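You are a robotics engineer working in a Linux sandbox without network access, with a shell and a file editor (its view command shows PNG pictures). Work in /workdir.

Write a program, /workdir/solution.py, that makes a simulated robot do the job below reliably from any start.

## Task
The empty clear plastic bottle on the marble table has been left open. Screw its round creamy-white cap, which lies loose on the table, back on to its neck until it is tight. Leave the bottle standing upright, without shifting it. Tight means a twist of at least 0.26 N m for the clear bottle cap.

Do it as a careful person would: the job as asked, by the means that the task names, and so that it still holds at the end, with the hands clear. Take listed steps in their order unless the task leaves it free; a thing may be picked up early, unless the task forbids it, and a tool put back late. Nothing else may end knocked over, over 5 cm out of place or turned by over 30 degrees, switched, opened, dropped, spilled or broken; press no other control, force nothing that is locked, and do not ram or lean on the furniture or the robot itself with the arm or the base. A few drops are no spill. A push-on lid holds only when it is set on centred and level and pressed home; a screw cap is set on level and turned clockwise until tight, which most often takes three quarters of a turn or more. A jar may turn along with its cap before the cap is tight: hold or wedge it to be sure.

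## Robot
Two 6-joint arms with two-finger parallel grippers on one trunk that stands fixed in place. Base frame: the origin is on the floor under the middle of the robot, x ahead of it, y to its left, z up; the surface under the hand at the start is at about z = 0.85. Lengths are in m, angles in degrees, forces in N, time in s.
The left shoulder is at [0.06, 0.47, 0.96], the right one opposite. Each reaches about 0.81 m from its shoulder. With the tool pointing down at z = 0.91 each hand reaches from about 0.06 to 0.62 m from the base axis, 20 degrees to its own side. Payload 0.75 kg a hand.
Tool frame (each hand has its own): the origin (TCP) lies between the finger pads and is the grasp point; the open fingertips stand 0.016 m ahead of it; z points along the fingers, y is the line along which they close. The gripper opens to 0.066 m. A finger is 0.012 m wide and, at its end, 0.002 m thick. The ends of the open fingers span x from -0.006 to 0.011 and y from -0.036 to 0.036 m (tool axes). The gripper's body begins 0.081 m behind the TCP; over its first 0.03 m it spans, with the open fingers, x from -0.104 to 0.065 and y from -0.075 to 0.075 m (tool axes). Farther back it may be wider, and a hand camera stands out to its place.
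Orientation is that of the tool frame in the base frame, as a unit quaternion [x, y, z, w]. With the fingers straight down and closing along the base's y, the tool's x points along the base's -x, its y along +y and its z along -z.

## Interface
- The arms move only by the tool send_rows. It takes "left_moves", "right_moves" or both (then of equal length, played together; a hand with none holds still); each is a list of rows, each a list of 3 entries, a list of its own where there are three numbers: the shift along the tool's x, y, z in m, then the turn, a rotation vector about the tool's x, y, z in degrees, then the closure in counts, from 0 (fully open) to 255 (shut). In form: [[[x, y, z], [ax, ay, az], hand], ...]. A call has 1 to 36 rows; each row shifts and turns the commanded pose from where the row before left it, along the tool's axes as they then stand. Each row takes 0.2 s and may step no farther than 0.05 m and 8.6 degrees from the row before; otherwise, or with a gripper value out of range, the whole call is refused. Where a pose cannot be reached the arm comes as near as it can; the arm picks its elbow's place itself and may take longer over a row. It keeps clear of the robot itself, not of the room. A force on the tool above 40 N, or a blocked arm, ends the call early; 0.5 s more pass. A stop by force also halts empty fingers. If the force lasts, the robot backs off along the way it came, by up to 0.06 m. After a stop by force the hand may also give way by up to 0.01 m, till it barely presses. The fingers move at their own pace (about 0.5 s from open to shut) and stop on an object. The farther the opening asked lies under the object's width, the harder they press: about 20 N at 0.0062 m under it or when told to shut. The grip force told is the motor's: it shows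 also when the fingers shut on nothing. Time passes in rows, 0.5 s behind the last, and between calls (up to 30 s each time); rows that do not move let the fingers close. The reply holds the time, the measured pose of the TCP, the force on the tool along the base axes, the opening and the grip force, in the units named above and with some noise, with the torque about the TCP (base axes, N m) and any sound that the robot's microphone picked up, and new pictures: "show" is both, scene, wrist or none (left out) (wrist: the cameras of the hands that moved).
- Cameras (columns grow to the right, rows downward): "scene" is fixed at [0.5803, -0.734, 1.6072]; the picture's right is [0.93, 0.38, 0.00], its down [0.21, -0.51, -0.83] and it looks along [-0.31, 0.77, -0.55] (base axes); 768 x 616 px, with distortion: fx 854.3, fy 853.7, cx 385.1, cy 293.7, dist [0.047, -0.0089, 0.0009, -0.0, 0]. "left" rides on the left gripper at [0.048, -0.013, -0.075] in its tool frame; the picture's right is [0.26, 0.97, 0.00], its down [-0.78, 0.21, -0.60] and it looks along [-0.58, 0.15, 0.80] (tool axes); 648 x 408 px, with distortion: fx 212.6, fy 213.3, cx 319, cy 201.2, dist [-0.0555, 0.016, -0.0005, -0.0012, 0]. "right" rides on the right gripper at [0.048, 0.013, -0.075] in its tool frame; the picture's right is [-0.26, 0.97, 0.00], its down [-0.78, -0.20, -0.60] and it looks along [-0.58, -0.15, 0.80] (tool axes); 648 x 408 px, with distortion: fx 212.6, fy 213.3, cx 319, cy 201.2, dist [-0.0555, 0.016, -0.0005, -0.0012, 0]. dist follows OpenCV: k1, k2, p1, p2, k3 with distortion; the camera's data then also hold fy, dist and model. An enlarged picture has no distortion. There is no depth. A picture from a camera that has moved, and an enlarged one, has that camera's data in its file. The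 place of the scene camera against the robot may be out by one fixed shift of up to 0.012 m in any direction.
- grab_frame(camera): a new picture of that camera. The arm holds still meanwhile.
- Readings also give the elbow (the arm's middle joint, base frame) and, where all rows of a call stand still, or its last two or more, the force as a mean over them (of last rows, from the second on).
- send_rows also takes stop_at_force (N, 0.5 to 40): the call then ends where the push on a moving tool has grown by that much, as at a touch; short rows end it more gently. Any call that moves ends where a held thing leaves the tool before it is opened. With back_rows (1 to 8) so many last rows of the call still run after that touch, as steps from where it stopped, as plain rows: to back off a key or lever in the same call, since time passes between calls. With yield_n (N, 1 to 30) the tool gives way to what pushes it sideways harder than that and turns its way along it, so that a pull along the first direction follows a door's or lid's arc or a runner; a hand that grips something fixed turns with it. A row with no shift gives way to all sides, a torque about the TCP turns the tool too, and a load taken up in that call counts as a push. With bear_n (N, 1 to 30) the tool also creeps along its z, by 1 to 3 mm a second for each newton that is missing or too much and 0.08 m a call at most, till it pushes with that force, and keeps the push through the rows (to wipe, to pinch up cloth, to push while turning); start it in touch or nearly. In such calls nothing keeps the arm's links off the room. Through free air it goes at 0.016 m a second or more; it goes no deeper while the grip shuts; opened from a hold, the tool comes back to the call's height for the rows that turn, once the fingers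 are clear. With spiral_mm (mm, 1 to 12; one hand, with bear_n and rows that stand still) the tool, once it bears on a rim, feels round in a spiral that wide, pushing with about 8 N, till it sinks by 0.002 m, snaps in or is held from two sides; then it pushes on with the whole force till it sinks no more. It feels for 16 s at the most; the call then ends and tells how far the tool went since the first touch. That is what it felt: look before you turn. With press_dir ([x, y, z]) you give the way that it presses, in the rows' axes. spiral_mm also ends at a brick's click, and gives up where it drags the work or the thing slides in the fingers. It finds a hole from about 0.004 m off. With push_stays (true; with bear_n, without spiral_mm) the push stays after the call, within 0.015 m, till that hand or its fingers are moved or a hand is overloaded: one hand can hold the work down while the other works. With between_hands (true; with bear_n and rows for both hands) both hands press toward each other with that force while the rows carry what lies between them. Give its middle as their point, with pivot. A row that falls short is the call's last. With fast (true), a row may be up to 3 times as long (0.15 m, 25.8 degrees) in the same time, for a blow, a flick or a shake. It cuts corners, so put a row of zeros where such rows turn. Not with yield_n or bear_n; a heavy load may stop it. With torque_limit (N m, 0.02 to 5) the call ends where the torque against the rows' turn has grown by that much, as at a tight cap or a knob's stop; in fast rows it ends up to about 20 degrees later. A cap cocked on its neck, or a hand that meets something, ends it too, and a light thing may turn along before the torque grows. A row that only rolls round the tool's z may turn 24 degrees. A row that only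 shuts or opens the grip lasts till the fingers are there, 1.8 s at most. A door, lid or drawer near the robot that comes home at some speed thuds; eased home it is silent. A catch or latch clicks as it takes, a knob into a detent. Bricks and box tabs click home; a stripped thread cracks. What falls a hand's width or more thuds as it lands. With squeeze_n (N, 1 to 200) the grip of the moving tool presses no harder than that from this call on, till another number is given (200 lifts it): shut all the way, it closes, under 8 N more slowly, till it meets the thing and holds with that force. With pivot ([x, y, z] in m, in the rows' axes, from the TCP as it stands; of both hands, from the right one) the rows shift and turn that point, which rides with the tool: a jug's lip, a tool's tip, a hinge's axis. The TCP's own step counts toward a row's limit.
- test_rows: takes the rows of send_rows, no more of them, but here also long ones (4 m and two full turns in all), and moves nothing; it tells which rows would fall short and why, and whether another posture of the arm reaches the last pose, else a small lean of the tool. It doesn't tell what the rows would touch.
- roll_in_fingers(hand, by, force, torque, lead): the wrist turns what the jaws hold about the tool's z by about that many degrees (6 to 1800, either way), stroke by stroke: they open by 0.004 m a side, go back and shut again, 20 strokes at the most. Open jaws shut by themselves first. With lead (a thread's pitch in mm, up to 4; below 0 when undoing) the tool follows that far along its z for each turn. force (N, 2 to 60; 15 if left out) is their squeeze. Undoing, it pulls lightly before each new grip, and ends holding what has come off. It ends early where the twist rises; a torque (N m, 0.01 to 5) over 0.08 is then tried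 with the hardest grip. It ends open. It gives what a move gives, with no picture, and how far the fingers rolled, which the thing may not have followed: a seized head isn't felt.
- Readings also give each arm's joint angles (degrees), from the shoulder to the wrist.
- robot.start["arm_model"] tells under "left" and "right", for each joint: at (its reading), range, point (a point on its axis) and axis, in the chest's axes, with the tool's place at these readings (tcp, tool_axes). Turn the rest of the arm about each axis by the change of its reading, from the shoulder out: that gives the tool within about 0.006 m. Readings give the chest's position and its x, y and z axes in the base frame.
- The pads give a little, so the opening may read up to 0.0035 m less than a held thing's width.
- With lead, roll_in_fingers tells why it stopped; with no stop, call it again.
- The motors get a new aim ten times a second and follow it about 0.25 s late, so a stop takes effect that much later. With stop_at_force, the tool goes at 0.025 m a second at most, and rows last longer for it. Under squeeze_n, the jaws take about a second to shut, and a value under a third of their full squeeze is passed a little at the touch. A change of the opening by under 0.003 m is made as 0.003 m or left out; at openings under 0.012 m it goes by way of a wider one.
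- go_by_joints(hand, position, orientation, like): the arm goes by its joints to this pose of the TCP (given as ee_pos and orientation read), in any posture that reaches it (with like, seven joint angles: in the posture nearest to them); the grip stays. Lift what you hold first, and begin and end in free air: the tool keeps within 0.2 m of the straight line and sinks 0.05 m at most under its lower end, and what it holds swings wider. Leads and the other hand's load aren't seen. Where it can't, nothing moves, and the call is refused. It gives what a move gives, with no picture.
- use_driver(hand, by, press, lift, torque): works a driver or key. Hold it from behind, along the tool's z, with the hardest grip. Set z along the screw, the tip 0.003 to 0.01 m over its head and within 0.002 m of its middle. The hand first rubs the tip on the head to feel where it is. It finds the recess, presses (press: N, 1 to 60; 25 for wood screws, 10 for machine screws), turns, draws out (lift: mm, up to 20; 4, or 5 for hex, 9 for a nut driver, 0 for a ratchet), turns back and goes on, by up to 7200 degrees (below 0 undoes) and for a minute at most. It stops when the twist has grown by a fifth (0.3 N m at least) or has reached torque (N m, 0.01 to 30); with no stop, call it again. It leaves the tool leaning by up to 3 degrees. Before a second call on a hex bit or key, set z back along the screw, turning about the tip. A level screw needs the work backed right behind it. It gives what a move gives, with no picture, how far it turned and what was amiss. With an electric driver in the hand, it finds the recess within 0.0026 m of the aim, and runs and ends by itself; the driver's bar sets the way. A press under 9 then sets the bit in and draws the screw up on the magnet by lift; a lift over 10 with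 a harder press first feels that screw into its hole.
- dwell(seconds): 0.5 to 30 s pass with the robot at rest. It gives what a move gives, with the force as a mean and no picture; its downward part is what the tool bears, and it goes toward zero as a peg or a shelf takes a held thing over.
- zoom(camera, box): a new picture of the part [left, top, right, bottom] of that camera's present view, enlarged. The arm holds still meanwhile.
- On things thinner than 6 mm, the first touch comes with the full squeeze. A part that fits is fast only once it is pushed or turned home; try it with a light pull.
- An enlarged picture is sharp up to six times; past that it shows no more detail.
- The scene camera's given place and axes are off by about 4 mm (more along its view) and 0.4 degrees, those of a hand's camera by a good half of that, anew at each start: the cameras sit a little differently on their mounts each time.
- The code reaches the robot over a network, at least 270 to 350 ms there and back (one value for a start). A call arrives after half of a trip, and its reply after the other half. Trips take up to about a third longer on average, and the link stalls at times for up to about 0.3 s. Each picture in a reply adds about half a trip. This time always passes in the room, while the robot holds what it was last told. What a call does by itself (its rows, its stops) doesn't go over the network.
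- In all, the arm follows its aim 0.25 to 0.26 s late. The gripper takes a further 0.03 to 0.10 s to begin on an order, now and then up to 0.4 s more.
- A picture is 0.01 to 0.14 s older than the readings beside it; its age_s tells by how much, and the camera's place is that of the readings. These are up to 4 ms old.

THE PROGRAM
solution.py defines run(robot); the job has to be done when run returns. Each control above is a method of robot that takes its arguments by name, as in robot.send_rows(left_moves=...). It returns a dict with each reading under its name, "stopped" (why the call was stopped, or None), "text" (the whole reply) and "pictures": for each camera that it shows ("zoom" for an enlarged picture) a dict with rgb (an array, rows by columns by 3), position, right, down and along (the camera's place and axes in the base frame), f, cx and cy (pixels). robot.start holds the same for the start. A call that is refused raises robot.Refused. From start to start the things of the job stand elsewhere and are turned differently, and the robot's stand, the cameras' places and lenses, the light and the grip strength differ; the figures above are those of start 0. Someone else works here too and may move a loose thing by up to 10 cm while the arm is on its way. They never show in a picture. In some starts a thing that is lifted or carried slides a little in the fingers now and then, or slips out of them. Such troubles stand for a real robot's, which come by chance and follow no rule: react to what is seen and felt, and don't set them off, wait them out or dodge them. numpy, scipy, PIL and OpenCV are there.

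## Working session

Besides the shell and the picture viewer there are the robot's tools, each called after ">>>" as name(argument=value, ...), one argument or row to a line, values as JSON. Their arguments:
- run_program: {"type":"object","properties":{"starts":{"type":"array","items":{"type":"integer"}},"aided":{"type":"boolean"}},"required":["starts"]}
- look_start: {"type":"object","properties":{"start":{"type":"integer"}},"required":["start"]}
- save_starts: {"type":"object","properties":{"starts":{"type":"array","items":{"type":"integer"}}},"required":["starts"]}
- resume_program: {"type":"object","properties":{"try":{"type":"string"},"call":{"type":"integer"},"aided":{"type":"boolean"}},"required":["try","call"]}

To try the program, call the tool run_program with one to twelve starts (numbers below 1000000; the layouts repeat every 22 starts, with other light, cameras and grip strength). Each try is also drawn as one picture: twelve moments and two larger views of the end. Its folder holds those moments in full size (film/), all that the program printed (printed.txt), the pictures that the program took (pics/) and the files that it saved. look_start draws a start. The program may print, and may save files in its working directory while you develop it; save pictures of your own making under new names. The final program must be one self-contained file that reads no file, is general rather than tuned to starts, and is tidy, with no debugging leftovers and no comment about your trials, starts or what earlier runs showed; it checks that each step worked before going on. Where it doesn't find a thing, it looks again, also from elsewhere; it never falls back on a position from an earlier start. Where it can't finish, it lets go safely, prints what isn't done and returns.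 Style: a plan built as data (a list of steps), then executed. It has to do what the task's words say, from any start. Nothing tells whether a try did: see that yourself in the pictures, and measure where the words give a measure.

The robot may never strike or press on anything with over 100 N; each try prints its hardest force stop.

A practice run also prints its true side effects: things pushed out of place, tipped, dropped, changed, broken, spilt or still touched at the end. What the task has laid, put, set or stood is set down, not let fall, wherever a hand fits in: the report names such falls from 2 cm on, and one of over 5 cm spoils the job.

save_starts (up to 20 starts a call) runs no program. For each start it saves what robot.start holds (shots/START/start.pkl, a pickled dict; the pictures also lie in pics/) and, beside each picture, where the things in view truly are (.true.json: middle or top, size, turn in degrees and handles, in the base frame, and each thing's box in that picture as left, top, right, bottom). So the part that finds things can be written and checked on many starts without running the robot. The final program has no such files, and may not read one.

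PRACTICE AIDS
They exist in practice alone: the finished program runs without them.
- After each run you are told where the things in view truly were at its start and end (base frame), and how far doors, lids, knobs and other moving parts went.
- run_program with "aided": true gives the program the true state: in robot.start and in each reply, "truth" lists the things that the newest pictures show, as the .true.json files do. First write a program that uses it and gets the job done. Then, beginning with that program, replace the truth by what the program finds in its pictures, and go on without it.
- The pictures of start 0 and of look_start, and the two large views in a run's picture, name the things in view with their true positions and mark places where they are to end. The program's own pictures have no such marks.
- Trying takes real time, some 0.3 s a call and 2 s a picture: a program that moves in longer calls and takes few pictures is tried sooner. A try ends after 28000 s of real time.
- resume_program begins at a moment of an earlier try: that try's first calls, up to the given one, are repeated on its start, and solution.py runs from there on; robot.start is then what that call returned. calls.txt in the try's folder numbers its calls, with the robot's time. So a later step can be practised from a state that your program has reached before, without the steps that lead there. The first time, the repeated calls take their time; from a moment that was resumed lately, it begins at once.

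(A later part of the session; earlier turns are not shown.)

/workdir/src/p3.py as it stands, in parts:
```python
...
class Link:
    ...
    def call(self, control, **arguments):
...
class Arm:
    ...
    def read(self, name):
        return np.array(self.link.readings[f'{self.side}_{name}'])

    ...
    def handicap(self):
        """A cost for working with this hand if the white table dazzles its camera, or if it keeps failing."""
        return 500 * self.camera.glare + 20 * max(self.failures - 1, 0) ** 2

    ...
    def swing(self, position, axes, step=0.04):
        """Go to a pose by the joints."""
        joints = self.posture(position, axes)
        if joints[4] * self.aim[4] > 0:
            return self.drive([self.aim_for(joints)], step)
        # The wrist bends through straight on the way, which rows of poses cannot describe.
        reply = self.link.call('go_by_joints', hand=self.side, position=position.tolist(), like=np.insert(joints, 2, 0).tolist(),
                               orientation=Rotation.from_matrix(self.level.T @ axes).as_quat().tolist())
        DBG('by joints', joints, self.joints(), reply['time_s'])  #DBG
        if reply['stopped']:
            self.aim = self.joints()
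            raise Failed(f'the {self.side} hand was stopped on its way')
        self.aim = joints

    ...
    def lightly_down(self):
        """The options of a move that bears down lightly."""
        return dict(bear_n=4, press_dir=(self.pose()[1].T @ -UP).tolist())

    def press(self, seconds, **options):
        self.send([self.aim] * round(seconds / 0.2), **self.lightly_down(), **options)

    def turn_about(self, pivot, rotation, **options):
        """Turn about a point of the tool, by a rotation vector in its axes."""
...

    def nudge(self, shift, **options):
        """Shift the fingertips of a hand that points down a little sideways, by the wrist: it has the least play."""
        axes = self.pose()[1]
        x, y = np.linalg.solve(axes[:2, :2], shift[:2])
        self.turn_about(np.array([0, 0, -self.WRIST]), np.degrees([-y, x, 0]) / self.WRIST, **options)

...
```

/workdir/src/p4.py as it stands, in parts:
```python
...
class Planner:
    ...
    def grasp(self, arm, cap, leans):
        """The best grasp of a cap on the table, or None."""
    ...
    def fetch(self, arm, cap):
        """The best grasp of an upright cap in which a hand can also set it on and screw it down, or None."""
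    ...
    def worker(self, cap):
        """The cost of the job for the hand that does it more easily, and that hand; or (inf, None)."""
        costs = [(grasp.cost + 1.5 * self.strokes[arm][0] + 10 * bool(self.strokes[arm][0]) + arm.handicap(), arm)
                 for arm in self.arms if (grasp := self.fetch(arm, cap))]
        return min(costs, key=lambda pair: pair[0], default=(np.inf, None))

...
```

>>> run_program(
  starts=[211,212,213,214,215,216,217,218,219,220,221,222],
)

```text
start 211: the program ran to its end; ended at 326 s after 234 calls; force stops 0; side effects: none; picture: runs/096_start211/film.png
truly, at the start (base frame, m): clear bottle middle [0.336, 0.031, 0.906], turned -7.0 degrees; clear bottle cap middle [0.52, 0.01, 0.858], turned -90.0 degrees; clean paper cup middle [0.6, 0.3, 0.892], turned -80.0 degrees; scale tare button middle [0.594, 0.065, 0.869], slid to -0.0 (shut 0.0, open 0.002); clean paper cup middle [0.59, 0.395, 0.892], turned -125.0 degrees; steel plate middle [0.633, -0.203, 0.864], turned -90.0 degrees; steel plate middle [0.633, -0.202, 0.86], turned -90.0 degrees
truly, at the end (base frame, m): clear bottle middle [0.315, -0.022, 0.906], turned -6.0 degrees; clear bottle cap middle [0.315, -0.022, 0.957], turned 20.0 degrees; clean paper cup middle [0.6, 0.3, 0.892], turned -80.0 degrees; clean paper cup middle [0.59, 0.395, 0.892], turned -125.0 degrees; short stirring stick middle [0.6, -0.369, 0.896], turned -3.0 degrees; mint-stained paper cup middle [0.594, -0.366, 0.892], turned -90.0 degrees
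truly, parts that move: scale tare button slides from 0 (shut) to 2 (open) mm: -0 at the start, -0 to -0 on the way, -0 at the end
Could not find the bottle: the bottle is not where it was.
The cap is tight on the upright bottle.

start 212: the program ran to its end; ended at 367 s after 279 calls; force stops 0; side effects: none; picture: runs/096_start212/film.png
truly, at the start (base frame, m): clear bottle middle [0.326, -0.063, 0.906], turned 173.0 degrees; clear bottle cap middle [0.52, 0.01, 0.858], turned -90.0 degrees; scale tare button middle [0.594, 0.065, 0.869], slid to -0.0 (shut 0.0, open 0.002); short stirring stick middle [0.6, -0.369, 0.896], turned -3.0 degrees; mint-stained paper cup middle [0.594, -0.366, 0.892], turned -90.0 degrees; steel plate middle [0.633, -0.203, 0.864], turned -90.0 degrees; steel plate middle [0.633, -0.202, 0.86], turned -90.0 degrees
truly, at the end (base frame, m): clear bottle middle [0.367, 0.004, 0.906], turned 167.0 degrees; clear bottle cap middle [0.367, 0.004, 0.957], turned -13.0 degrees; short stirring stick middle [0.6, -0.369, 0.896], turned -3.0 degrees; mint-stained paper cup middle [0.594, -0.366, 0.892], turned -90.0 degrees; clean paper cup middle [0.6, 0.3, 0.892], turned -80.0 degrees
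truly, parts that move: scale tare button slides from 0 (shut) to 2 (open) mm: -0 at the start, -0 to -0 on the way, -0 at the end
Could not look the bottle over: the bottle is not where it was.
The cap is tight on the upright bottle.

start 213: the program ran to its end; ended at 291 s after 210 calls; force stops 0; side effects: none; picture: runs/096_start213/film.png
truly, at the start (base frame, m): clear bottle middle [0.306, -0.032, 0.906], turned 92.0 degrees; clear bottle cap middle [0.47, 0.01, 0.858], turned -90.0 degrees; scale tare button middle [0.544, 0.065, 0.869], slid to -0.0 (shut 0.0, open 0.002); clean paper cup middle [0.55, 0.3, 0.892], turned -80.0 degrees; scale middle [0.63, 0.12, 0.859], turned -90.0 degrees; steel plate middle [0.583, -0.203, 0.864], turned -90.0 degrees; steel plate middle [0.583, -0.202, 0.86], turned -90.0 degrees; clean paper cup middle [0.54, 0.395, 0.892], turned -125.0 degrees; mint-stained paper cup middle [0.545, -0.366, 0.892], turned -90.0 degrees
truly, at the end (base frame, m): clear bottle middle [0.277, 0.028, 0.906], turned 91.0 degrees; clear bottle cap middle [0.277, 0.028, 0.957], turned -11.0 degrees; mint-stained paper cup middle [0.545, -0.366, 0.892], turned -90.0 degrees; clean paper cup middle [0.55, 0.3, 0.892], turned -80.0 degrees; clean paper cup middle [0.54, 0.395, 0.892], turned -125.0 degrees; steel plate middle [0.583, -0.203, 0.864], turned -90.0 degrees; steel plate middle [0.583, -0.202, 0.86], turned -90.0 degrees
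truly, parts that move: scale tare button slides from 0 (shut) to 2 (open) mm: -0 at the start, -0 to -0 on the way, -0 at the end
Could not find the bottle: the bottle is not where it was.
The cap is tight on the upright bottle.

start 214: the program ran to its end; ended at 301 s after 214 calls; force stops 0; side effects: none; picture: runs/096_start214/film.png
truly, at the start (base frame, m): clear bottle middle [0.402, -0.127, 0.906], turned 113.0 degrees; short stirring stick middle [0.55, -0.369, 0.896], turned -3.0 degrees; mint-stained paper cup middle [0.544, -0.366, 0.892], turned -90.0 degrees; clear bottle cap middle [0.47, 0.01, 0.858], turned -90.0 degrees; steel plate middle [0.583, -0.203, 0.864], turned -90.0 degrees; steel plate middle [0.583, -0.202, 0.86], turned -90.0 degrees; purple-stained paper cup middle [0.643, -0.333, 0.892], turned -90.0 degrees; scale tare button middle [0.544, 0.065, 0.869], slid to -0.0 (shut 0.0, open 0.002); orange-stained paper cup middle [0.637, -0.406, 0.892], turned -90.0 degrees; marbled stirring stick middle [0.691, -0.374, 0.906], turned 157.0 degrees; cream-stained stirring stick middle [0.659, -0.465, 0.903], turned 179.0 degrees; pink-smeared stirring stick middle [0.726, -0.301, 0.913], turned 161.0 degrees; pink-stained paper cup middle [0.703, -0.374, 0.892], turned -90.0 degrees; cream-stained paper cup middle [0.671, -0.47, 0.892], turned -90.0 degrees; mint-stained stirring stick middle [0.745, -0.328, 0.91], turned -60.0 degrees; two-tone paper cup middle [0.743, -0.313, 0.892], turned -90.0 degrees
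truly, at the end (base frame, m): clear bottle middle [0.356, -0.072, 0.906], turned 112.0 degrees; clear bottle cap middle [0.356, -0.072, 0.957], turned 17.0 degrees; clean paper cup middle [0.55, 0.3, 0.892], turned -80.0 degrees; clean paper cup middle [0.54, 0.395, 0.892], turned -125.0 degrees; short stirring stick middle [0.55, -0.369, 0.896], turned -3.0 degrees; mint-stained paper cup middle [0.544, -0.366, 0.892], turned -90.0 degrees; clean paper cup middle [0.55, 0.49, 0.892], turned -40.0 degrees; steel plate middle [0.583, -0.203, 0.864], turned -90.0 degrees; steel plate middle [0.583, -0.202, 0.86], turned -90.0 degrees; scale tare button middle [0.544, 0.065, 0.869], slid to -0.0 (shut 0.0, open 0.002)
truly, parts that move: scale tare button slides from 0 (shut) to 2 (open) mm: -0 at the start, -0 to -0 on the way, -0 at the end
Could not find the bottle: the bottle is not where it was.
The cap is tight on the upright bottle.

start 215: the program ran to its end; ended at 288 s after 226 calls; force stops 0; side effects: none; picture: runs/096_start215/film.png
truly, at the start (base frame, m): clear bottle middle [0.338, -0.158, 0.906], turned 126.0 degrees; clear bottle cap middle [0.52, -0.04, 0.858], turned -90.0 degrees; scale tare button middle [0.594, 0.015, 0.869], slid to -0.0 (shut 0.0, open 0.002); clean paper cup middle [0.6, 0.25, 0.892], turned -80.0 degrees; short stirring stick middle [0.6, -0.419, 0.896], turned -3.0 degrees; mint-stained paper cup middle [0.594, -0.416, 0.892], turned -90.0 degrees; scale middle [0.68, 0.07, 0.859], turned -90.0 degrees; steel plate middle [0.633, -0.253, 0.864], turned -90.0 degrees
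truly, at the end (base frame, m): clear bottle middle [0.344, -0.161, 0.906], turned 126.0 degrees; clear bottle cap middle [0.344, -0.161, 0.957], turned 11.0 degrees; clean paper cup middle [0.59, 0.345, 0.892], turned -125.0 degrees; clean paper cup middle [0.6, 0.25, 0.892], turned -80.0 degrees; clean paper cup middle [0.6, 0.44, 0.892], turned -40.0 degrees
truly, parts that move: scale tare button slides from 0 (shut) to 2 (open) mm: -0 at the start, -0 to -0 on the way, -0 at the end
The cap is tight on the upright bottle.

start 216: the program ran to its end; ended at 288 s after 219 calls; force stops 0; side effects: none; picture: runs/096_start216/film.png
truly, at the start (base frame, m): clear bottle middle [0.402, -0.084, 0.906], turned 37.0 degrees; clear bottle cap middle [0.47, 0.06, 0.858], turned -90.0 degrees; short stirring stick middle [0.55, -0.319, 0.896], turned -3.0 degrees; mint-stained paper cup middle [0.545, -0.316, 0.892], turned -90.0 degrees; scale tare button middle [0.544, 0.115, 0.869], slid to -0.0 (shut 0.0, open 0.002); steel plate middle [0.583, -0.153, 0.864], turned -90.0 degrees; steel plate middle [0.583, -0.152, 0.86], turned -90.0 degrees; purple-stained paper cup middle [0.643, -0.283, 0.892], turned -90.0 degrees; clean paper cup middle [0.55, 0.35, 0.892], turned -80.0 degrees; scale middle [0.63, 0.17, 0.859], turned -90.0 degrees; orange-stained paper cup middle [0.637, -0.356, 0.892], turned -90.0 degrees; marbled stirring stick middle [0.691, -0.324, 0.906], turned 157.0 degrees
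truly, at the end (base frame, m): clear bottle middle [0.406, -0.087, 0.906], turned 37.0 degrees; clear bottle cap middle [0.406, -0.087, 0.957], turned 12.0 degrees; clean paper cup middle [0.55, 0.35, 0.892], turned -80.0 degrees; clean paper cup middle [0.54, 0.445, 0.892], turned -125.0 degrees; mint-stained paper cup middle [0.545, -0.316, 0.892], turned -90.0 degrees; scale tare button middle [0.544, 0.115, 0.869], slid to -0.0 (shut 0.0, open 0.002)
truly, parts that move: scale tare button slides from 0 (shut) to 2 (open) mm: -0 at the start, -0 to -0 on the way, -0 at the end
The cap is tight on the upright bottle.

start 217: the program ran to its end; ended at 321 s after 237 calls; force stops 1, the hardest at 40 N; side effects: none; picture: runs/096_start217/film.png
truly, at the start (base frame, m): clear bottle middle [0.302, 0.01, 0.906], turned 41.0 degrees; clear bottle cap middle [0.47, 0.01, 0.858], turned -90.0 degrees; scale tare button middle [0.544, 0.065, 0.869], slid to -0.0 (shut 0.0, open 0.002); steel plate middle [0.583, -0.203, 0.864], turned -90.0 degrees; steel plate middle [0.583, -0.202, 0.86], turned -90.0 degrees; clean paper cup middle [0.55, 0.3, 0.892], turned -80.0 degrees; mint-stained paper cup middle [0.544, -0.366, 0.892], turned -90.0 degrees; short stirring stick middle [0.55, -0.369, 0.896], turned -3.0 degrees; scale middle [0.63, 0.12, 0.859], turned -90.0 degrees
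truly, at the end (base frame, m): clear bottle middle [0.308, -0.07, 0.906], turned 40.0 degrees; clear bottle cap middle [0.308, -0.07, 0.957], turned -2.0 degrees; clean paper cup middle [0.55, 0.3, 0.892], turned -80.0 degrees; short stirring stick middle [0.55, -0.369, 0.896], turned -3.0 degrees; mint-stained paper cup middle [0.544, -0.366, 0.892], turned -90.0 degrees; clean paper cup middle [0.54, 0.395, 0.892], turned -125.0 degrees; steel plate middle [0.583, -0.203, 0.864], turned -90.0 degrees; steel plate middle [0.583, -0.202, 0.86], turned -90.0 degrees; clean paper cup middle [0.55, 0.49, 0.892], turned -40.0 degrees; scale tare button middle [0.544, 0.065, 0.869], slid to -0.0 (shut 0.0, open 0.002)
truly, parts that move: scale tare button slides from 0 (shut) to 2 (open) mm: -0 at the start, -0 to -0 on the way, -0 at the end
Could not look the bottle over: the bottle is not where it was.
The cap is tight on the upright bottle.

start 218: the program ran to its end; ended at 328 s after 237 calls; force stops 0; side effects: none; picture: runs/096_start218/film.png
truly, at the start (base frame, m): clear bottle middle [0.395, 0.004, 0.906], turned 99.0 degrees; clear bottle cap middle [0.47, 0.11, 0.858], turned -90.0 degrees; scale tare button middle [0.544, 0.165, 0.869], slid to -0.0 (shut 0.0, open 0.002); steel plate middle [0.583, -0.103, 0.864], turned -90.0 degrees; steel plate middle [0.583, -0.102, 0.86], turned -90.0 degrees; short stirring stick middle [0.55, -0.269, 0.896], turned -3.0 degrees; mint-stained paper cup middle [0.544, -0.266, 0.892], turned -90.0 degrees; clean paper cup middle [0.55, 0.4, 0.892], turned -80.0 degrees; scale middle [0.63, 0.22, 0.859], turned -90.0 degrees; clean paper cup middle [0.54, 0.495, 0.892],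 turned -125.0 degrees; purple-stained paper cup middle [0.643, -0.233, 0.892], turned -90.0 degrees
truly, at the end (base frame, m): clear bottle middle [0.4, 0.002, 0.906], turned 98.0 degrees; clear bottle cap middle [0.4, 0.002, 0.957], turned -12.0 degrees; short stirring stick middle [0.55, -0.269, 0.896], turned -3.0 degrees; mint-stained paper cup middle [0.544, -0.266, 0.892], turned -90.0 degrees; clean paper cup middle [0.55, 0.4, 0.892], turned -80.0 degrees; scale tare button middle [0.544, 0.165, 0.869], slid to -0.0 (shut 0.0, open 0.002); clean paper cup middle [0.54, 0.495, 0.892], turned -125.0 degrees
truly, parts that move: scale tare button slides from 0 (shut) to 2 (open) mm: -0 at the start, -0 to -0 on the way, -0 at the end
The cap is tight on the upright bottle.

start 219: the program ran to its end; ended at 307 s after 224 calls; force stops 0; side effects: none; picture: runs/096_start219/film.png
truly, at the start (base frame, m): clear bottle middle [0.412, -0.172, 0.906], turned 129.0 degrees; clear bottle cap middle [0.52, -0.04, 0.858], turned -90.0 degrees; scale tare button middle [0.594, 0.015, 0.869], slid to -0.0 (shut 0.0, open 0.002); short stirring stick middle [0.6, -0.419, 0.896], turned -3.0 degrees; mint-stained paper cup middle [0.595, -0.416, 0.892], turned -90.0 degrees; steel plate middle [0.633, -0.253, 0.864], turned -90.0 degrees; steel plate middle [0.633, -0.252, 0.86], turned -90.0 degrees; clean paper cup middle [0.6, 0.25, 0.892], turned -80.0 degrees; purple-stained paper cup middle [0.693, -0.383, 0.892], turned -90.0 degrees; scale middle [0.68, 0.07, 0.859], turned -90.0 degrees
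truly, at the end (base frame, m): clear bottle middle [0.414, -0.172, 0.906], turned 130.0 degrees; clear bottle cap middle [0.414, -0.172, 0.957], turned -14.0 degrees; clean paper cup middle [0.59, 0.345, 0.892], turned -125.0 degrees; clean paper cup middle [0.6, 0.25, 0.892], turned -80.0 degrees; short stirring stick middle [0.6, -0.419, 0.896], turned -3.0 degrees; mint-stained paper cup middle [0.595, -0.416, 0.892], turned -90.0 degrees
truly, parts that move: scale tare button slides from 0 (shut) to 2 (open) mm: -0 at the start, -0 to -0 on the way, -0 at the end
The cap is tight on the upright bottle.

start 220: the program ran to its end; ended at 291 s after 213 calls; force stops 0; side effects: none; picture: runs/096_start220/film.png
truly, at the start (base frame, m): clear bottle middle [0.27, 0.092, 0.906], turned -170.0 degrees; clear bottle cap middle [0.47, 0.06, 0.858], turned -90.0 degrees; clean paper cup middle [0.55, 0.35, 0.892], turned -80.0 degrees; scale tare button middle [0.544, 0.115, 0.869], slid to -0.0 (shut 0.0, open 0.002); clean paper cup middle [0.54, 0.445, 0.892], turned -125.0 degrees; scale middle [0.63, 0.17, 0.859], turned -90.0 degrees; steel plate middle [0.583, -0.153, 0.864], turned -90.0 degrees; steel plate middle [0.583, -0.152, 0.86], turned -90.0 degrees; clean paper cup middle [0.55, 0.54, 0.892], turned -40.0 degrees; mint-stained paper cup middle [0.545, -0.316, 0.892], turned -90.0 degrees; clean stirring stick middle [0.675, 0.37, 0.855], turned -88.0 degrees; clean stirring stick middle [0.693, 0.367, 0.855], turned -90.0 degrees
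truly, at the end (base frame, m): clear bottle middle [0.273, 0.094, 0.906], turned -171.0 degrees; clear bottle cap middle [0.273, 0.094, 0.957], turned -14.0 degrees; short stirring stick middle [0.55, -0.319, 0.896], turned -3.0 degrees; mint-stained paper cup middle [0.545, -0.316, 0.892], turned -90.0 degrees; clean paper cup middle [0.55, 0.35, 0.892], turned -80.0 degrees; clean paper cup middle [0.54, 0.445, 0.892], turned -125.0 degrees; scale tare button middle [0.544, 0.115, 0.869], slid to -0.0 (shut 0.0, open 0.002); steel plate middle [0.583, -0.153, 0.864], turned -90.0 degrees; steel plate middle [0.583, -0.152, 0.86], turned -90.0 degrees
truly, parts that move: scale tare button slides from 0 (shut) to 2 (open) mm: -0 at the start, -0 to -0 on the way, -0 at the end
The cap is tight on the upright bottle.

start 221: the program ran to its end; ended at 289 s after 207 calls; force stops 0; side effects: none; picture: runs/096_start221/film.png
truly, at the start (base frame, m): clear bottle middle [0.268, -0.018, 0.906], turned -8.0 degrees; clear bottle cap middle [0.47, -0.04, 0.858], turned -90.0 degrees; scale tare button middle [0.544, 0.015, 0.869], slid to -0.0 (shut 0.0, open 0.002); steel plate middle [0.583, -0.253, 0.864], turned -90.0 degrees; steel plate middle [0.583, -0.252, 0.86], turned -90.0 degrees; clean paper cup middle [0.55, 0.25, 0.892], turned -80.0 degrees; short stirring stick middle [0.55, -0.419, 0.896], turned -3.0 degrees; mint-stained paper cup middle [0.544, -0.416, 0.892], turned -90.0 degrees; clean paper cup middle [0.54, 0.345, 0.892], turned -125.0 degrees; scale middle [0.63, 0.07, 0.859], turned -90.0 degrees; purple-stained paper cup middle [0.643, -0.383, 0.892], turned -90.0 degrees
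truly, at the end (base frame, m): clear bottle middle [0.265, -0.024, 0.906], turned -9.0 degrees; clear bottle cap middle [0.265, -0.024, 0.957], turned 25.0 degrees; clean paper cup middle [0.54, 0.345, 0.892], turned -125.0 degrees; clean paper cup middle [0.55, 0.25, 0.892], turned -80.0 degrees; short stirring stick middle [0.55, -0.419, 0.896], turned -3.0 degrees; mint-stained paper cup middle [0.544, -0.416, 0.892], turned -90.0 degrees; clean paper cup middle [0.55, 0.44, 0.892], turned -40.0 degrees; steel plate middle [0.583, -0.253, 0.864], turned -90.0 degrees; steel plate middle [0.583, -0.252, 0.86], turned -90.0 degrees
truly, parts that move: scale tare button slides from 0 (shut) to 2 (open) mm: -0 at the start, -0 to -0 on the way, -0 at the end
The cap is tight on the upright bottle.

start 222: the program ran to its end; ended at 290 s after 215 calls; force stops 0; side effects: none; picture: runs/096_start222/film.png
truly, at the start (base frame, m): clear bottle middle [0.288, -0.084, 0.906], turned -102.0 degrees; clear bottle cap middle [0.47, 0.06, 0.858], turned -90.0 degrees; scale tare button middle [0.544, 0.115, 0.869], slid to -0.0 (shut 0.0, open 0.002); short stirring stick middle [0.55, -0.319, 0.896], turned -3.0 degrees; mint-stained paper cup middle [0.544, -0.316, 0.892], turned -90.0 degrees; steel plate middle [0.583, -0.153, 0.864], turned -90.0 degrees; steel plate middle [0.583, -0.152, 0.86], turned -90.0 degrees; purple-stained paper cup middle [0.643, -0.283, 0.892], turned -90.0 degrees; scale middle [0.63, 0.17, 0.859], turned -90.0 degrees; orange-stained paper cup middle [0.637, -0.356, 0.892], turned -90.0 degrees; marbled stirring stick middle [0.691, -0.324, 0.906], turned 157.0 degrees
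truly, at the end (base frame, m): clear bottle middle [0.294, -0.086, 0.906], turned -102.0 degrees; clear bottle cap middle [0.294, -0.086, 0.957], turned 5.0 degrees; clean paper cup middle [0.55, 0.35, 0.892], turned -80.0 degrees; short stirring stick middle [0.55, -0.319, 0.896], turned -3.0 degrees; mint-stained paper cup middle [0.544, -0.316, 0.892], turned -90.0 degrees; clean paper cup middle [0.54, 0.445, 0.892], turned -125.0 degrees; scale tare button middle [0.544, 0.115, 0.869], slid to -0.0 (shut 0.0, open 0.002)
truly, parts that move: scale tare button slides from 0 (shut) to 2 (open) mm: -0 at the start, -0 to -0 on the way, -0 at the end
The cap is tight on the upright bottle.
```

```bash
cd /workdir && cp -r src dev/v96 && grep -B7 -A6 'passed its limit' runs/096_start217/log.txt | cut -c1-160
```

```text
[149] fit bottle neck 0.32 [ 0.3033 -0.0667  0.8486] [0.2 0.1] 
[149] T miss [-0.5 -0.2  3.7] piv -20  
[150] down
[152] fit cap right 0.69 [ 0.3033 -0.065   0.9563] [-0.6  0.1] 
[152] carried [ 0.0069 -0.      0.0086] [-19.6871   0.9298]
[154] fit bottle neck 0.3 [ 0.3038 -0.0665  0.848 ] [0.1 0.1] 
[154] T miss [-0.8  1.3 -3.7] piv -20  
[155]   # send_rows stopped in row 4 (left hand): the force on the tool passed its limit at 40 N (the readings are from after the stop); the commanded pose is n
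[155] spiral
[157] fit cap right 0.66 [ 0.3033 -0.0656  0.9517] [ 1.4 -0.5] 
[157] carried [0.007  0.0002 0.0083] [-20.0833  -1.1212]
[159] fit bottle neck 0.29 [ 0.3043 -0.0664  0.8469] [-0.5  0.4] 
[159] T miss [ 0.2  0.1 -7.2] piv -20  
[159] T released 
```

>>> run_program(
  starts=[223,224,225,226,227,228,229,230,231,232,233,234],
)

```text
start 223: the program ran to its end; ended at 283 s after 211 calls; force stops 0; side effects: none; picture: runs/097_start223/film.png
truly, at the start (base frame, m): clear bottle middle [0.425, -0.131, 0.906], turned 148.0 degrees; short stirring stick middle [0.6, -0.419, 0.896], turned -3.0 degrees; mint-stained paper cup middle [0.594, -0.416, 0.892], turned -90.0 degrees; clear bottle cap middle [0.52, -0.04, 0.858], turned -90.0 degrees; steel plate middle [0.633, -0.253, 0.864], turned -90.0 degrees; steel plate middle [0.633, -0.252, 0.86], turned -90.0 degrees; scale tare button middle [0.594, 0.015, 0.869], slid to -0.0 (shut 0.0, open 0.002); purple-stained paper cup middle [0.693, -0.383, 0.892], turned -90.0 degrees; orange-stained paper cup middle [0.687, -0.456, 0.892], turned -90.0 degrees; clean paper cup middle [0.6, 0.25, 0.892], turned -80.0 degrees; marbled stirring stick middle [0.741, -0.424, 0.906], turned 157.0 degrees; cream-stained stirring stick middle [0.709, -0.515, 0.903], turned 179.0 degrees; pink-smeared stirring stick middle [0.776, -0.351, 0.913], turned 161.0 degrees; scale middle [0.68, 0.07, 0.859], turned -90.0 degrees; pink-stained paper cup middle [0.753, -0.424, 0.892], turned -90.0 degrees
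truly, at the end (base frame, m): clear bottle middle [0.431, -0.131, 0.906], turned 148.0 degrees; clear bottle cap middle [0.431, -0.131, 0.957], turned 29.0 degrees; clean paper cup middle [0.59, 0.345, 0.892], turned -125.0 degrees; clean paper cup middle [0.6, 0.25, 0.892], turned -80.0 degrees; clean paper cup middle [0.6, 0.44, 0.892], turned -40.0 degrees
truly, parts that move: scale tare button slides from 0 (shut) to 2 (open) mm: -0 at the start, -0 to -0 on the way, -0 at the end
The cap is tight on the upright bottle.

start 224: the program ran to its end; ended at 277 s after 210 calls; force stops 0; side effects: none; picture: runs/097_start224/film.png
truly, at the start (base frame, m): clear bottle middle [0.365, 0.073, 0.906], turned 77.0 degrees; clear bottle cap middle [0.47, 0.06, 0.858], turned -90.0 degrees; scale tare button middle [0.544, 0.115, 0.869], slid to -0.0 (shut 0.0, open 0.002); clean paper cup middle [0.55, 0.35, 0.892], turned -80.0 degrees; steel plate middle [0.583, -0.153, 0.864], turned -90.0 degrees; scale middle [0.63, 0.17, 0.859], turned -90.0 degrees; steel plate middle [0.583, -0.152, 0.86], turned -90.0 degrees; clean paper cup middle [0.54, 0.445, 0.892], turned -125.0 degrees; mint-stained paper cup middle [0.545, -0.316, 0.892], turned -90.0 degrees; short stirring stick middle [0.55, -0.319, 0.896], turned -3.0 degrees
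truly, at the end (base frame, m): clear bottle middle [0.368, 0.075, 0.906], turned 77.0 degrees; clear bottle cap middle [0.368, 0.075, 0.957], turned -13.0 degrees; mint-stained paper cup middle [0.545, -0.316, 0.892], turned -90.0 degrees; clean paper cup middle [0.55, 0.35, 0.892], turned -80.0 degrees; clean paper cup middle [0.54, 0.445, 0.892], turned -125.0 degrees; scale tare button middle [0.544, 0.115, 0.869], slid to -0.0 (shut 0.0, open 0.002); steel plate middle [0.583, -0.153, 0.864], turned -90.0 degrees; steel plate middle [0.583, -0.152, 0.86], turned -90.0 degrees
truly, parts that move: scale tare button slides from 0 (shut) to 2 (open) mm: -0 at the start, -0 to -0 on the way, -0 at the end
The cap is tight on the upright bottle.

start 225: the program ran to its end; ended at 347 s after 246 calls; force stops 0; side effects: none; picture: runs/097_start225/film.png
truly, at the start (base frame, m): clear bottle middle [0.354, -0.072, 0.906], turned 2.0 degrees; clear bottle cap middle [0.47, -0.04, 0.858], turned -90.0 degrees; scale tare button middle [0.544, 0.015, 0.869], slid to -0.0 (shut 0.0, open 0.002); clean paper cup middle [0.55, 0.25, 0.892], turned -80.0 degrees; steel plate middle [0.583, -0.253, 0.864], turned -90.0 degrees; steel plate middle [0.583, -0.252, 0.86], turned -90.0 degrees; short stirring stick middle [0.55, -0.419, 0.896], turned -3.0 degrees; mint-stained paper cup middle [0.545, -0.416, 0.892], turned -90.0 degrees; clean paper cup middle [0.54, 0.345, 0.892], turned -125.0 degrees; scale middle [0.63, 0.07, 0.859], turned -90.0 degrees
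truly, at the end (base frame, m): clear bottle middle [0.394, 0.014, 0.906], turned 1.0 degrees; clear bottle cap middle [0.394, 0.014, 0.957], turned -37.0 degrees; clean paper cup middle [0.54, 0.345, 0.892], turned -125.0 degrees; clean paper cup middle [0.55, 0.25, 0.892], turned -80.0 degrees; clean paper cup middle [0.55, 0.44, 0.892], turned -40.0 degrees; short stirring stick middle [0.55, -0.419, 0.896], turned -3.0 degrees; mint-stained paper cup middle [0.545, -0.416, 0.892], turned -90.0 degrees; steel plate middle [0.583, -0.253, 0.864], turned -90.0 degrees; steel plate middle [0.583, -0.252, 0.86], turned -90.0 degrees
truly, parts that move: scale tare button slides from 0 (shut) to 2 (open) mm: -0 at the start, -0 to -0 on the way, -0 at the end
Could not find the bottle: the bottle is not where it was.
The cap is tight on the upright bottle.

start 226: the program ran to its end; ended at 299 s after 217 calls; force stops 0; side effects: none; picture: runs/097_start226/film.png
truly, at the start (base frame, m): clear bottle middle [0.372, 0.06, 0.906], turned -43.0 degrees; clear bottle cap middle [0.52, 0.01, 0.858], turned -90.0 degrees; clean paper cup middle [0.6, 0.3, 0.892], turned -80.0 degrees; scale tare button middle [0.594, 0.065, 0.869], slid to -0.0 (shut 0.0, open 0.002); steel plate middle [0.633, -0.203, 0.864], turned -90.0 degrees; steel plate middle [0.633, -0.202, 0.86], turned -90.0 degrees; clean paper cup middle [0.59, 0.395, 0.892], turned -125.0 degrees
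truly, at the end (base frame, m): clear bottle middle [0.374, 0.061, 0.906], turned -44.0 degrees; clear bottle cap middle [0.374, 0.061, 0.957], turned -22.0 degrees; clean paper cup middle [0.6, 0.3, 0.892], turned -80.0 degrees; clean paper cup middle [0.59, 0.395, 0.892], turned -125.0 degrees
truly, parts that move: scale tare button slides from 0 (shut) to 2 (open) mm: -0 at the start, -0 to -0 on the way, -0 at the end
The cap is tight on the upright bottle.

start 227: the program ran to its end; ended at 291 s after 207 calls; force stops 0; side effects: none; picture: runs/097_start227/film.png
truly, at the start (base frame, m): clear bottle middle [0.313, -0.14, 0.906], turned -13.0 degrees; clear bottle cap middle [0.52, -0.04, 0.858], turned -90.0 degrees; scale tare button middle [0.594, 0.015, 0.869], slid to -0.0 (shut 0.0, open 0.002); short stirring stick middle [0.6, -0.419, 0.896], turned -3.0 degrees; steel plate middle [0.633, -0.253, 0.864], turned -90.0 degrees; mint-stained paper cup middle [0.594, -0.416, 0.892], turned -90.0 degrees; steel plate middle [0.633, -0.252, 0.86], turned -90.0 degrees; clean paper cup middle [0.6, 0.25, 0.892], turned -80.0 degrees; purple-stained paper cup middle [0.693, -0.383, 0.892], turned -90.0 degrees; scale middle [0.68, 0.07, 0.859], turned -90.0 degrees
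truly, at the end (base frame, m): clear bottle middle [0.316, -0.141, 0.906], turned -15.0 degrees; clear bottle cap middle [0.316, -0.141, 0.957], turned -2.0 degrees; clean paper cup middle [0.59, 0.345, 0.892], turned -125.0 degrees; clean paper cup middle [0.6, 0.25, 0.892], turned -80.0 degrees; short stirring stick middle [0.6, -0.419, 0.896], turned -3.0 degrees; mint-stained paper cup middle [0.594, -0.416, 0.892], turned -90.0 degrees; clean paper cup middle [0.6, 0.44, 0.892], turned -40.0 degrees
truly, parts that move: scale tare button slides from 0 (shut) to 2 (open) mm: -0 at the start, -0 to -0 on the way, -0 at the end
The cap is tight on the upright bottle.

start 228: the program ran to its end; ended at 320 s after 211 calls; force stops 0; side effects: none; picture: runs/097_start228/film.png
truly, at the start (base frame, m): clear bottle middle [0.251, -0.014, 0.906], turned -170.0 degrees; clear bottle cap middle [0.47, 0.01, 0.858], turned -90.0 degrees; scale tare button middle [0.544, 0.065, 0.869], slid to -0.0 (shut 0.0, open 0.002); clean paper cup middle [0.55, 0.3, 0.892], turned -80.0 degrees; steel plate middle [0.583, -0.203, 0.864], turned -90.0 degrees; steel plate middle [0.583, -0.202, 0.86], turned -90.0 degrees; scale middle [0.63, 0.12, 0.859], turned -90.0 degrees; mint-stained paper cup middle [0.544, -0.366, 0.892], turned -90.0 degrees; clean paper cup middle [0.54, 0.395, 0.892], turned -125.0 degrees
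truly, at the end (base frame, m): clear bottle middle [0.252, -0.012, 0.906], turned -171.0 degrees; clear bottle cap middle [0.252, -0.012, 0.957], turned -49.0 degrees; clean paper cup middle [0.55, 0.3, 0.892], turned -80.0 degrees; clean paper cup middle [0.54, 0.395, 0.892], turned -125.0 degrees; short stirring stick middle [0.55, -0.369, 0.896], turned -3.0 degrees; mint-stained paper cup middle [0.544, -0.366, 0.892], turned -90.0 degrees; clean paper cup middle [0.55, 0.49, 0.892], turned -40.0 degrees; steel plate middle [0.583, -0.203, 0.864], turned -90.0 degrees; steel plate middle [0.583, -0.202, 0.86], turned -90.0 degrees
truly, parts that move: scale tare button slides from 0 (shut) to 2 (open) mm: -0 at the start, -0 to -0 on the way, -0 at the end
The cap is tight on the upright bottle.

start 229: the program ran to its end; ended at 291 s after 210 calls; force stops 0; side effects: none; picture: runs/097_start229/film.png
truly, at the start (base frame, m): clear bottle middle [0.281, -0.053, 0.906], turned 28.0 degrees; clear bottle cap middle [0.47, 0.06, 0.858], turned -90.0 degrees; scale tare button middle [0.544, 0.115, 0.869], slid to -0.0 (shut 0.0, open 0.002); short stirring stick middle [0.55, -0.319, 0.896], turned -3.0 degrees; mint-stained paper cup middle [0.544, -0.316, 0.892], turned -90.0 degrees; steel plate middle [0.583, -0.153, 0.864], turned -90.0 degrees; steel plate middle [0.583, -0.152, 0.86], turned -90.0 degrees; purple-stained paper cup middle [0.643, -0.283, 0.892], turned -90.0 degrees; scale middle [0.63, 0.17, 0.859], turned -90.0 degrees; clean paper cup middle [0.55, 0.35, 0.892], turned -80.0 degrees; orange-stained paper cup middle [0.637, -0.356, 0.892], turned -90.0 degrees
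truly, at the end (base frame, m): clear bottle middle [0.286, -0.055, 0.906], turned 28.0 degrees; clear bottle cap middle [0.286, -0.055, 0.957], turned 15.0 degrees; clean paper cup middle [0.55, 0.35, 0.892], turned -80.0 degrees; short stirring stick middle [0.55, -0.319, 0.896], turned -3.0 degrees; mint-stained paper cup middle [0.544, -0.316, 0.892], turned -90.0 degrees; clean paper cup middle [0.54, 0.445, 0.892], turned -125.0 degrees; scale tare button middle [0.544, 0.115, 0.869], slid to -0.0 (shut 0.0, open 0.002)
truly, parts that move: scale tare button slides from 0 (shut) to 2 (open) mm: -0 at the start, -0 to -0 on the way, -0 at the end
The cap is tight on the upright bottle.

start 230: the program ran to its end; ended at 290 s after 214 calls; force stops 0; side effects: none; picture: runs/097_start230/film.png
truly, at the start (base frame, m): clear bottle middle [0.357, 0.051, 0.906], turned 88.0 degrees; clear bottle cap middle [0.47, 0.01, 0.858], turned -90.0 degrees; scale tare button middle [0.544, 0.065, 0.869], slid to -0.0 (shut 0.0, open 0.002); clean paper cup middle [0.55, 0.3, 0.892], turned -80.0 degrees; clean paper cup middle [0.54, 0.395, 0.892], turned -125.0 degrees; steel plate middle [0.583, -0.203, 0.864], turned -90.0 degrees; steel plate middle [0.583, -0.202, 0.86], turned -90.0 degrees; scale middle [0.63, 0.12, 0.859], turned -90.0 degrees; mint-stained paper cup middle [0.544, -0.366, 0.892], turned -90.0 degrees; clean paper cup middle [0.55, 0.49, 0.892], turned -40.0 degrees
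truly, at the end (base frame, m): clear bottle middle [0.362, 0.052, 0.906], turned 87.0 degrees; clear bottle cap middle [0.362, 0.052, 0.957], turned -4.0 degrees; mint-stained paper cup middle [0.544, -0.366, 0.892], turned -90.0 degrees; clean paper cup middle [0.55, 0.3, 0.892], turned -80.0 degrees; clean paper cup middle [0.54, 0.395, 0.892], turned -125.0 degrees; steel plate middle [0.583, -0.203, 0.864], turned -90.0 degrees; steel plate middle [0.583, -0.202, 0.86], turned -90.0 degrees
truly, parts that move: scale tare button slides from 0 (shut) to 2 (open) mm: -0 at the start, -0 to -0 on the way, -0 at the end
The cap is tight on the upright bottle.

start 231: the program ran to its end; ended at 288 s after 216 calls; force stops 0; side effects: none; picture: runs/097_start231/film.png
truly, at the start (base frame, m): clear bottle middle [0.354, -0.112, 0.906], turned -106.0 degrees; short stirring stick middle [0.55, -0.419, 0.896], turned -3.0 degrees; mint-stained paper cup middle [0.544, -0.416, 0.892], turned -90.0 degrees; clear bottle cap middle [0.47, -0.04, 0.858], turned -90.0 degrees; steel plate middle [0.583, -0.253, 0.864], turned -90.0 degrees; steel plate middle [0.583, -0.252, 0.86], turned -90.0 degrees; purple-stained paper cup middle [0.643, -0.383, 0.892], turned -90.0 degrees; scale tare button middle [0.544, 0.015, 0.869], slid to -0.0 (shut 0.0, open 0.002); orange-stained paper cup middle [0.637, -0.456, 0.892], turned -90.0 degrees; marbled stirring stick middle [0.691, -0.424, 0.906], turned 157.0 degrees; pink-smeared stirring stick middle [0.726, -0.351, 0.913], turned 161.0 degrees; white-tipped stirring stick middle [0.704, -0.416, 0.896], turned 142.0 degrees; cream-stained stirring stick middle [0.659, -0.515, 0.903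], turned 179.0 degrees; pink-stained paper cup middle [0.703, -0.424, 0.892], turned -90.0 degrees; clean paper cup middle [0.55, 0.25, 0.892], turned -80.0 degrees; mint-stained stirring stick middle [0.745, -0.378, 0.91], turned -60.0 degrees
truly, at the end (base frame, m): clear bottle middle [0.357, -0.114, 0.906], turned -106.0 degrees; clear bottle cap middle [0.357, -0.114, 0.957], turned 10.0 degrees; clean paper cup middle [0.54, 0.345, 0.892], turned -125.0 degrees; clean paper cup middle [0.55, 0.25, 0.892], turned -80.0 degrees; short stirring stick middle [0.55, -0.419, 0.896], turned -3.0 degrees; mint-stained paper cup middle [0.544, -0.416, 0.892], turned -90.0 degrees; clean paper cup middle [0.55, 0.44, 0.892], turned -40.0 degrees; steel plate middle [0.583, -0.253, 0.864], turned -90.0 degrees; steel plate middle [0.583, -0.252, 0.86], turned -90.0 degrees
truly, parts that move: scale tare button slides from 0 (shut) to 2 (open) mm: -0 at the start, -0 to -0 on the way, -0 at the end
The cap is tight on the upright bottle.

start 232: the program ran to its end; ended at 314 s after 224 calls; force stops 0; side effects: none; picture: runs/097_start232/film.png
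truly, at the start (base frame, m): clear bottle middle [0.287, 0.007, 0.906], turned -57.0 degrees; clear bottle cap middle [0.47, 0.06, 0.858], turned -90.0 degrees; scale tare button middle [0.544, 0.115, 0.869], slid to -0.0 (shut 0.0, open 0.002); clean paper cup middle [0.55, 0.35, 0.892], turned -80.0 degrees; steel plate middle [0.583, -0.153, 0.864], turned -90.0 degrees; steel plate middle [0.583, -0.152, 0.86], turned -90.0 degrees; scale middle [0.63, 0.17, 0.859], turned -90.0 degrees; short stirring stick middle [0.55, -0.319, 0.896], turned -3.0 degrees; mint-stained paper cup middle [0.544, -0.316, 0.892], turned -90.0 degrees
truly, at the end (base frame, m): clear bottle middle [0.273, -0.07, 0.906], turned -56.0 degrees; clear bottle cap middle [0.273, -0.07, 0.957], turned 13.0 degrees; clean paper cup middle [0.55, 0.35, 0.892], turned -80.0 degrees; short stirring stick middle [0.55, -0.319, 0.896], turned -3.0 degrees; mint-stained paper cup middle [0.544, -0.316, 0.892], turned -90.0 degrees; clean paper cup middle [0.54, 0.445, 0.892], turned -125.0 degrees; scale tare button middle [0.544, 0.115, 0.869], slid to -0.0 (shut 0.0, open 0.002)
truly, parts that move: scale tare button slides from 0 (shut) to 2 (open) mm: -0 at the start, -0 to -0 on the way, -0 at the end
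Could not find the bottle: the bottle is not where it was.
The cap is tight on the upright bottle.

start 233: the program ran to its end; ended at 308 s after 225 calls; force stops 0; side effects: none; picture: runs/097_start233/film.png
truly, at the start (base frame, m): clear bottle middle [0.336, 0.031, 0.906], turned -7.0 degrees; clear bottle cap middle [0.52, 0.01, 0.858], turned -90.0 degrees; scale tare button middle [0.594, 0.065, 0.869], slid to -0.0 (shut 0.0, open 0.002); clean paper cup middle [0.6, 0.3, 0.892], turned -80.0 degrees; steel plate middle [0.633, -0.203, 0.864], turned -90.0 degrees; steel plate middle [0.633, -0.202, 0.86], turned -90.0 degrees
truly, at the end (base frame, m): clear bottle middle [0.335, 0.034, 0.906], turned -7.0 degrees; clear bottle cap middle [0.335, 0.034, 0.957], turned -14.0 degrees; clean paper cup middle [0.6, 0.3, 0.892], turned -80.0 degrees; clean paper cup middle [0.59, 0.395, 0.892], turned -125.0 degrees; short stirring stick middle [0.6, -0.369, 0.896], turned -3.0 degrees; mint-stained paper cup middle [0.594, -0.366, 0.892], turned -90.0 degrees
truly, parts that move: scale tare button slides from 0 (shut) to 2 (open) mm: -0 at the start, -0 to -0 on the way, -0 at the end
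The cap is tight on the upright bottle.

start 234: the program ran to its end; ended at 287 s after 206 calls; force stops 0; side effects: none; picture: runs/097_start234/film.png
truly, at the start (base frame, m): clear bottle middle [0.326, -0.063, 0.906], turned 173.0 degrees; clear bottle cap middle [0.52, 0.01, 0.858], turned -90.0 degrees; scale tare button middle [0.594, 0.065, 0.869], slid to -0.0 (shut 0.0, open 0.002); short stirring stick middle [0.6, -0.369, 0.896], turned -3.0 degrees; mint-stained paper cup middle [0.594, -0.366, 0.892], turned -90.0 degrees; steel plate middle [0.633, -0.203, 0.864], turned -90.0 degrees; steel plate middle [0.633, -0.202, 0.86], turned -90.0 degrees; clean paper cup middle [0.6, 0.3, 0.892], turned -80.0 degrees
truly, at the end (base frame, m): clear bottle middle [0.325, -0.065, 0.906], turned 173.0 degrees; clear bottle cap middle [0.325, -0.065, 0.957], turned 14.0 degrees; clean paper cup middle [0.6, 0.3, 0.892], turned -80.0 degrees; mint-stained paper cup middle [0.594, -0.366, 0.892], turned -90.0 degrees; clean paper cup middle [0.59, 0.395, 0.892], turned -125.0 degrees
truly, parts that move: scale tare button slides from 0 (shut) to 2 (open) mm: -0 at the start, -0 to -0 on the way, -0 at the end
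The cap is tight on the upright bottle.
```

```bash
cd /workdir && grep -n "\.press(\|\.nudge(" src/p[3-5].py | cut -c1-150; sed -n '/def grip_bottle/,/def release_bottle/p' src/p5.py; dev/final; awk 'length>125{print FILENAME": "FNR": "length}' solution.py
```

```text
src/p5.py:316:        arm.press(seconds=1.6)
src/p5.py:338:            arm.press(seconds=3)
src/p5.py:358:        arm.press(seconds=2.4)
src/p5.py:446:                arm.nudge(-miss * min(1, 0.006 / length(miss[:2])))
src/p5.py:447:            arm.press(seconds=2.4)
src/p5.py:462:            arm.press(seconds=2.4)
    def grip_bottle(self):
        """Shut the holder, which is astride the bottle, and press down: else its fingers creep up the slope."""
        holder, lower = self.holder, 0.0
        for _ in range(3):
            self.open_holder()
            holder.go(*hold_pose(holder, self.hold - lower * UP), step=0.005, across=0.0015, along=0.003, angle=1.2)
            DBG.truth('before grip')  #DBG
            holder.grip(SHUT, squeeze=5)
            DBG.truth(f'light grip {holder.read("width")}')  #DBG
            self.link.pressing = True
            holder.nod(NOD)
            width = holder.grip(SHUT, squeeze=20)
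            DBG.truth(f'pressed {holder.read("width")} {holder.pose()[0]} {holder.read("contact_force")}')  #DBG
            if self.has_bottle():
                return
            lower += np.clip(0.75 * (SHOULDER - width), -0.003, 0.005)
        raise Failed('the fingers did not get the bottle by its shoulder')

    def open_holder(self):
        """Open and stop pressing, both at once."""
        if self.link.pressing:
            self.holder.closure, self.link.pressing = 0, False
            self.holder.nod(-NOD)
            DBG.truth(f'holder open {self.holder.pose()[0]} {self.holder.read("width")}')  #DBG
        elif self.holder.closure:
            self.holder.grip(OPEN)
            DBG.truth(f'holder open {self.holder.pose()[0]} {self.holder.read("width")}')  #DBG

    def release_bottle(self):
once: ['run']
1683 lines; longest 129
solution.py: 695: 129
```

```bash
cd /workdir && python - <<'P'
def sub(f,a,b,n=1):
    s=open(f).read(); assert s.count(a)==n,(f,a,s.count(a)); open(f,'w').write(s.replace(a,b))
sub('src/p3.py','def press(self, seconds, **options):','def press(self, seconds):')
sub('src/p3.py','**self.lightly_down(), **options)\n\n    def turn_about','**self.lightly_down())\n\n    def turn_about')
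sub('src/p3.py','def nudge(self, shift, **options):','def nudge(self, shift):')
sub('src/p3.py','np.degrees([-y, x, 0]) / self.WRIST, **options)','np.degrees([-y, x, 0]) / self.WRIST)')
sub('src/p3.py','''        reply = self.link.call('go_by_joints', hand=self.side, position=position.tolist(), like=np.insert(joints, 2, 0).tolist(),
                               orientation=Rotation.from_matrix(self.level.T @ axes).as_quat().tolist())
''','''        reply = self.link.call('go_by_joints', hand=self.side, position=position.tolist(),
                               orientation=Rotation.from_matrix(self.level.T @ axes).as_quat().tolist(),
                               like=np.insert(joints, 2, 0).tolist())
''')
sub('src/p4.py','''        costs = [(grasp.cost + 1.5 * self.strokes[arm][0] + 10 * bool(self.strokes[arm][0]) + arm.handicap(), arm)
                 for arm in self.arms if (grasp := self.fetch(arm, cap))]
''','''        costs = [(grasp.cost + 1.5 * self.strokes[arm][0] + 10 * bool(self.strokes[arm][0]) + arm.handicap(), arm)
                 for arm in self.arms if (grasp := self.fetch(arm, cap))]
''')
P
dev/final; grep -n -i -E "trial|debug|start [0-9]|earlier run|DBG|truth|open\(|pickle" solution.py; grep -n '#' solution.py | grep -v -e '-----' | cut -c1-150 | tail -42; python -m pyflakes solution.py 2>&1 | head
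```

```text
once: ['run']
1684 lines; longest 125
466:        self.pressing = False  # whether a hand at rest still presses; a stop of either hand ends that
484:        self.glare = 0.0  # of its last search of the table
537:    SLACK = np.array([0.05, 0.8, 0.4, 0.1, 0.15, 0.1])  # half the play that friction leaves a joint
538:    SAG = np.array([0, -0.4, 0, 0, -0.1, 0])            # its aim less its angle, in the middle of the play
539:    NIMBLE = [0, 3, 4, 5]                               # the joints with little play
540:    WRIST, REACH = 0.2, 0.59                            # TCP to wrist, and wrist to shoulder at most
554:        self.aim = self.joints()  # the joint angles from which the next rows are reckoned
569:    # Kinematics
613:            if joints[4] < 0 and abs(joints[3]) > 25:  # a forearm rolled right over keeps the wrist bent the usual way
649:    # Motion
694:        # The wrist bends through straight on the way, which rows of poses cannot describe.
783:HUB = np.array([0.0, 0.0, 0.012])              # the point of the tool that goes on the cap's axis to roll it,
784:PINCH = np.array([0.003, 0.0, 0.008])          # the one that goes there to carry it or to swing it round,
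785:FINGERTIP = np.array([0.004, 0.0, 0.016])      # and the one that goes on its top to draw it along
786:CARRY_LEANS = range(0, 31, 3)                  # a hand that leans more hardly sees the neck
787:TABLE_LEANS = range(0, 49, 12)                 # a hand that leans more has its camera near the table
788:MEETING = np.array([0.26, 0.0, TABLE + 0.28])  # where one hand passes the cap to the other
985:THREAD = 270      # the turn from seated to tight, roughly
986:TWIST = 0.36      # N m beyond free running; tight is 0.26
987:NOD = 4           # how far the holder is tipped down to press the bottle on to the table
988:SHOULDER = 0.053  # the bottle's width where it is held
989:SHORT = 0.0005    # how far short of the neck the cap is aimed: a hand that presses down strays outward
990:STEEPEST = 41     # the lean up to which the hand follows a cap that tips in its fingers
991:AWKWARD = 60      # the planner's cost from which it may pay to move the cap first
993:HOLDER_ENTRY, HOLDER_WAY = (0.19, 0.2), [(0.075, 0.105), (0.035, 0.1), (0.0, 0.1)]  # standoff and height
1008:        self.bottle = None          # where its foot is
1009:        self.cap = None             # its pose when last seen out of the fingers
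1010:        self.carried = None         # its pose in the tool frame, while it is carried
1011:        self.rest = None            # the pose in which a carried cap can be set down
1012:        self.moved = False          # whether the cap has been taken to a better place, or that was tried
1013:        self.turned = 0.0           # how far it has been turned on the neck
1014:        self.offset = np.zeros(3)   # the holder's true place less the one it reads
1015:        self.hold = None            # where the holder reads the bottle's foot to be
1016:        self.stroke = None          # lean, and first and last heading, of a stroke of the screwing
1017:        self.neck_level = None      # the working hand's levelling over the neck
1030:    # Looking
1144:                if self.turned:  # the holder keeps the bottle between its fingers, but along them it may slide
1194:    # Moving about
1271:    # Handling the cap
1479:    # The steps
1503:        if last is not None and length(self.cap.ground() - last) < 0.03:  # unmoved: a hand's close look was more exact
1641:    resume: str  # the step to go on from if this one fails
python3.13: No module named pyflakes
```

```bash
cd /workdir && rm -rf dev/vfinal && cp -r src dev/vfinal && cp solution.py dev/solution_final.py && md5sum solution.py
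```

```text
7d99a13464c2e6874d78afa3f8839b33  solution.py
```

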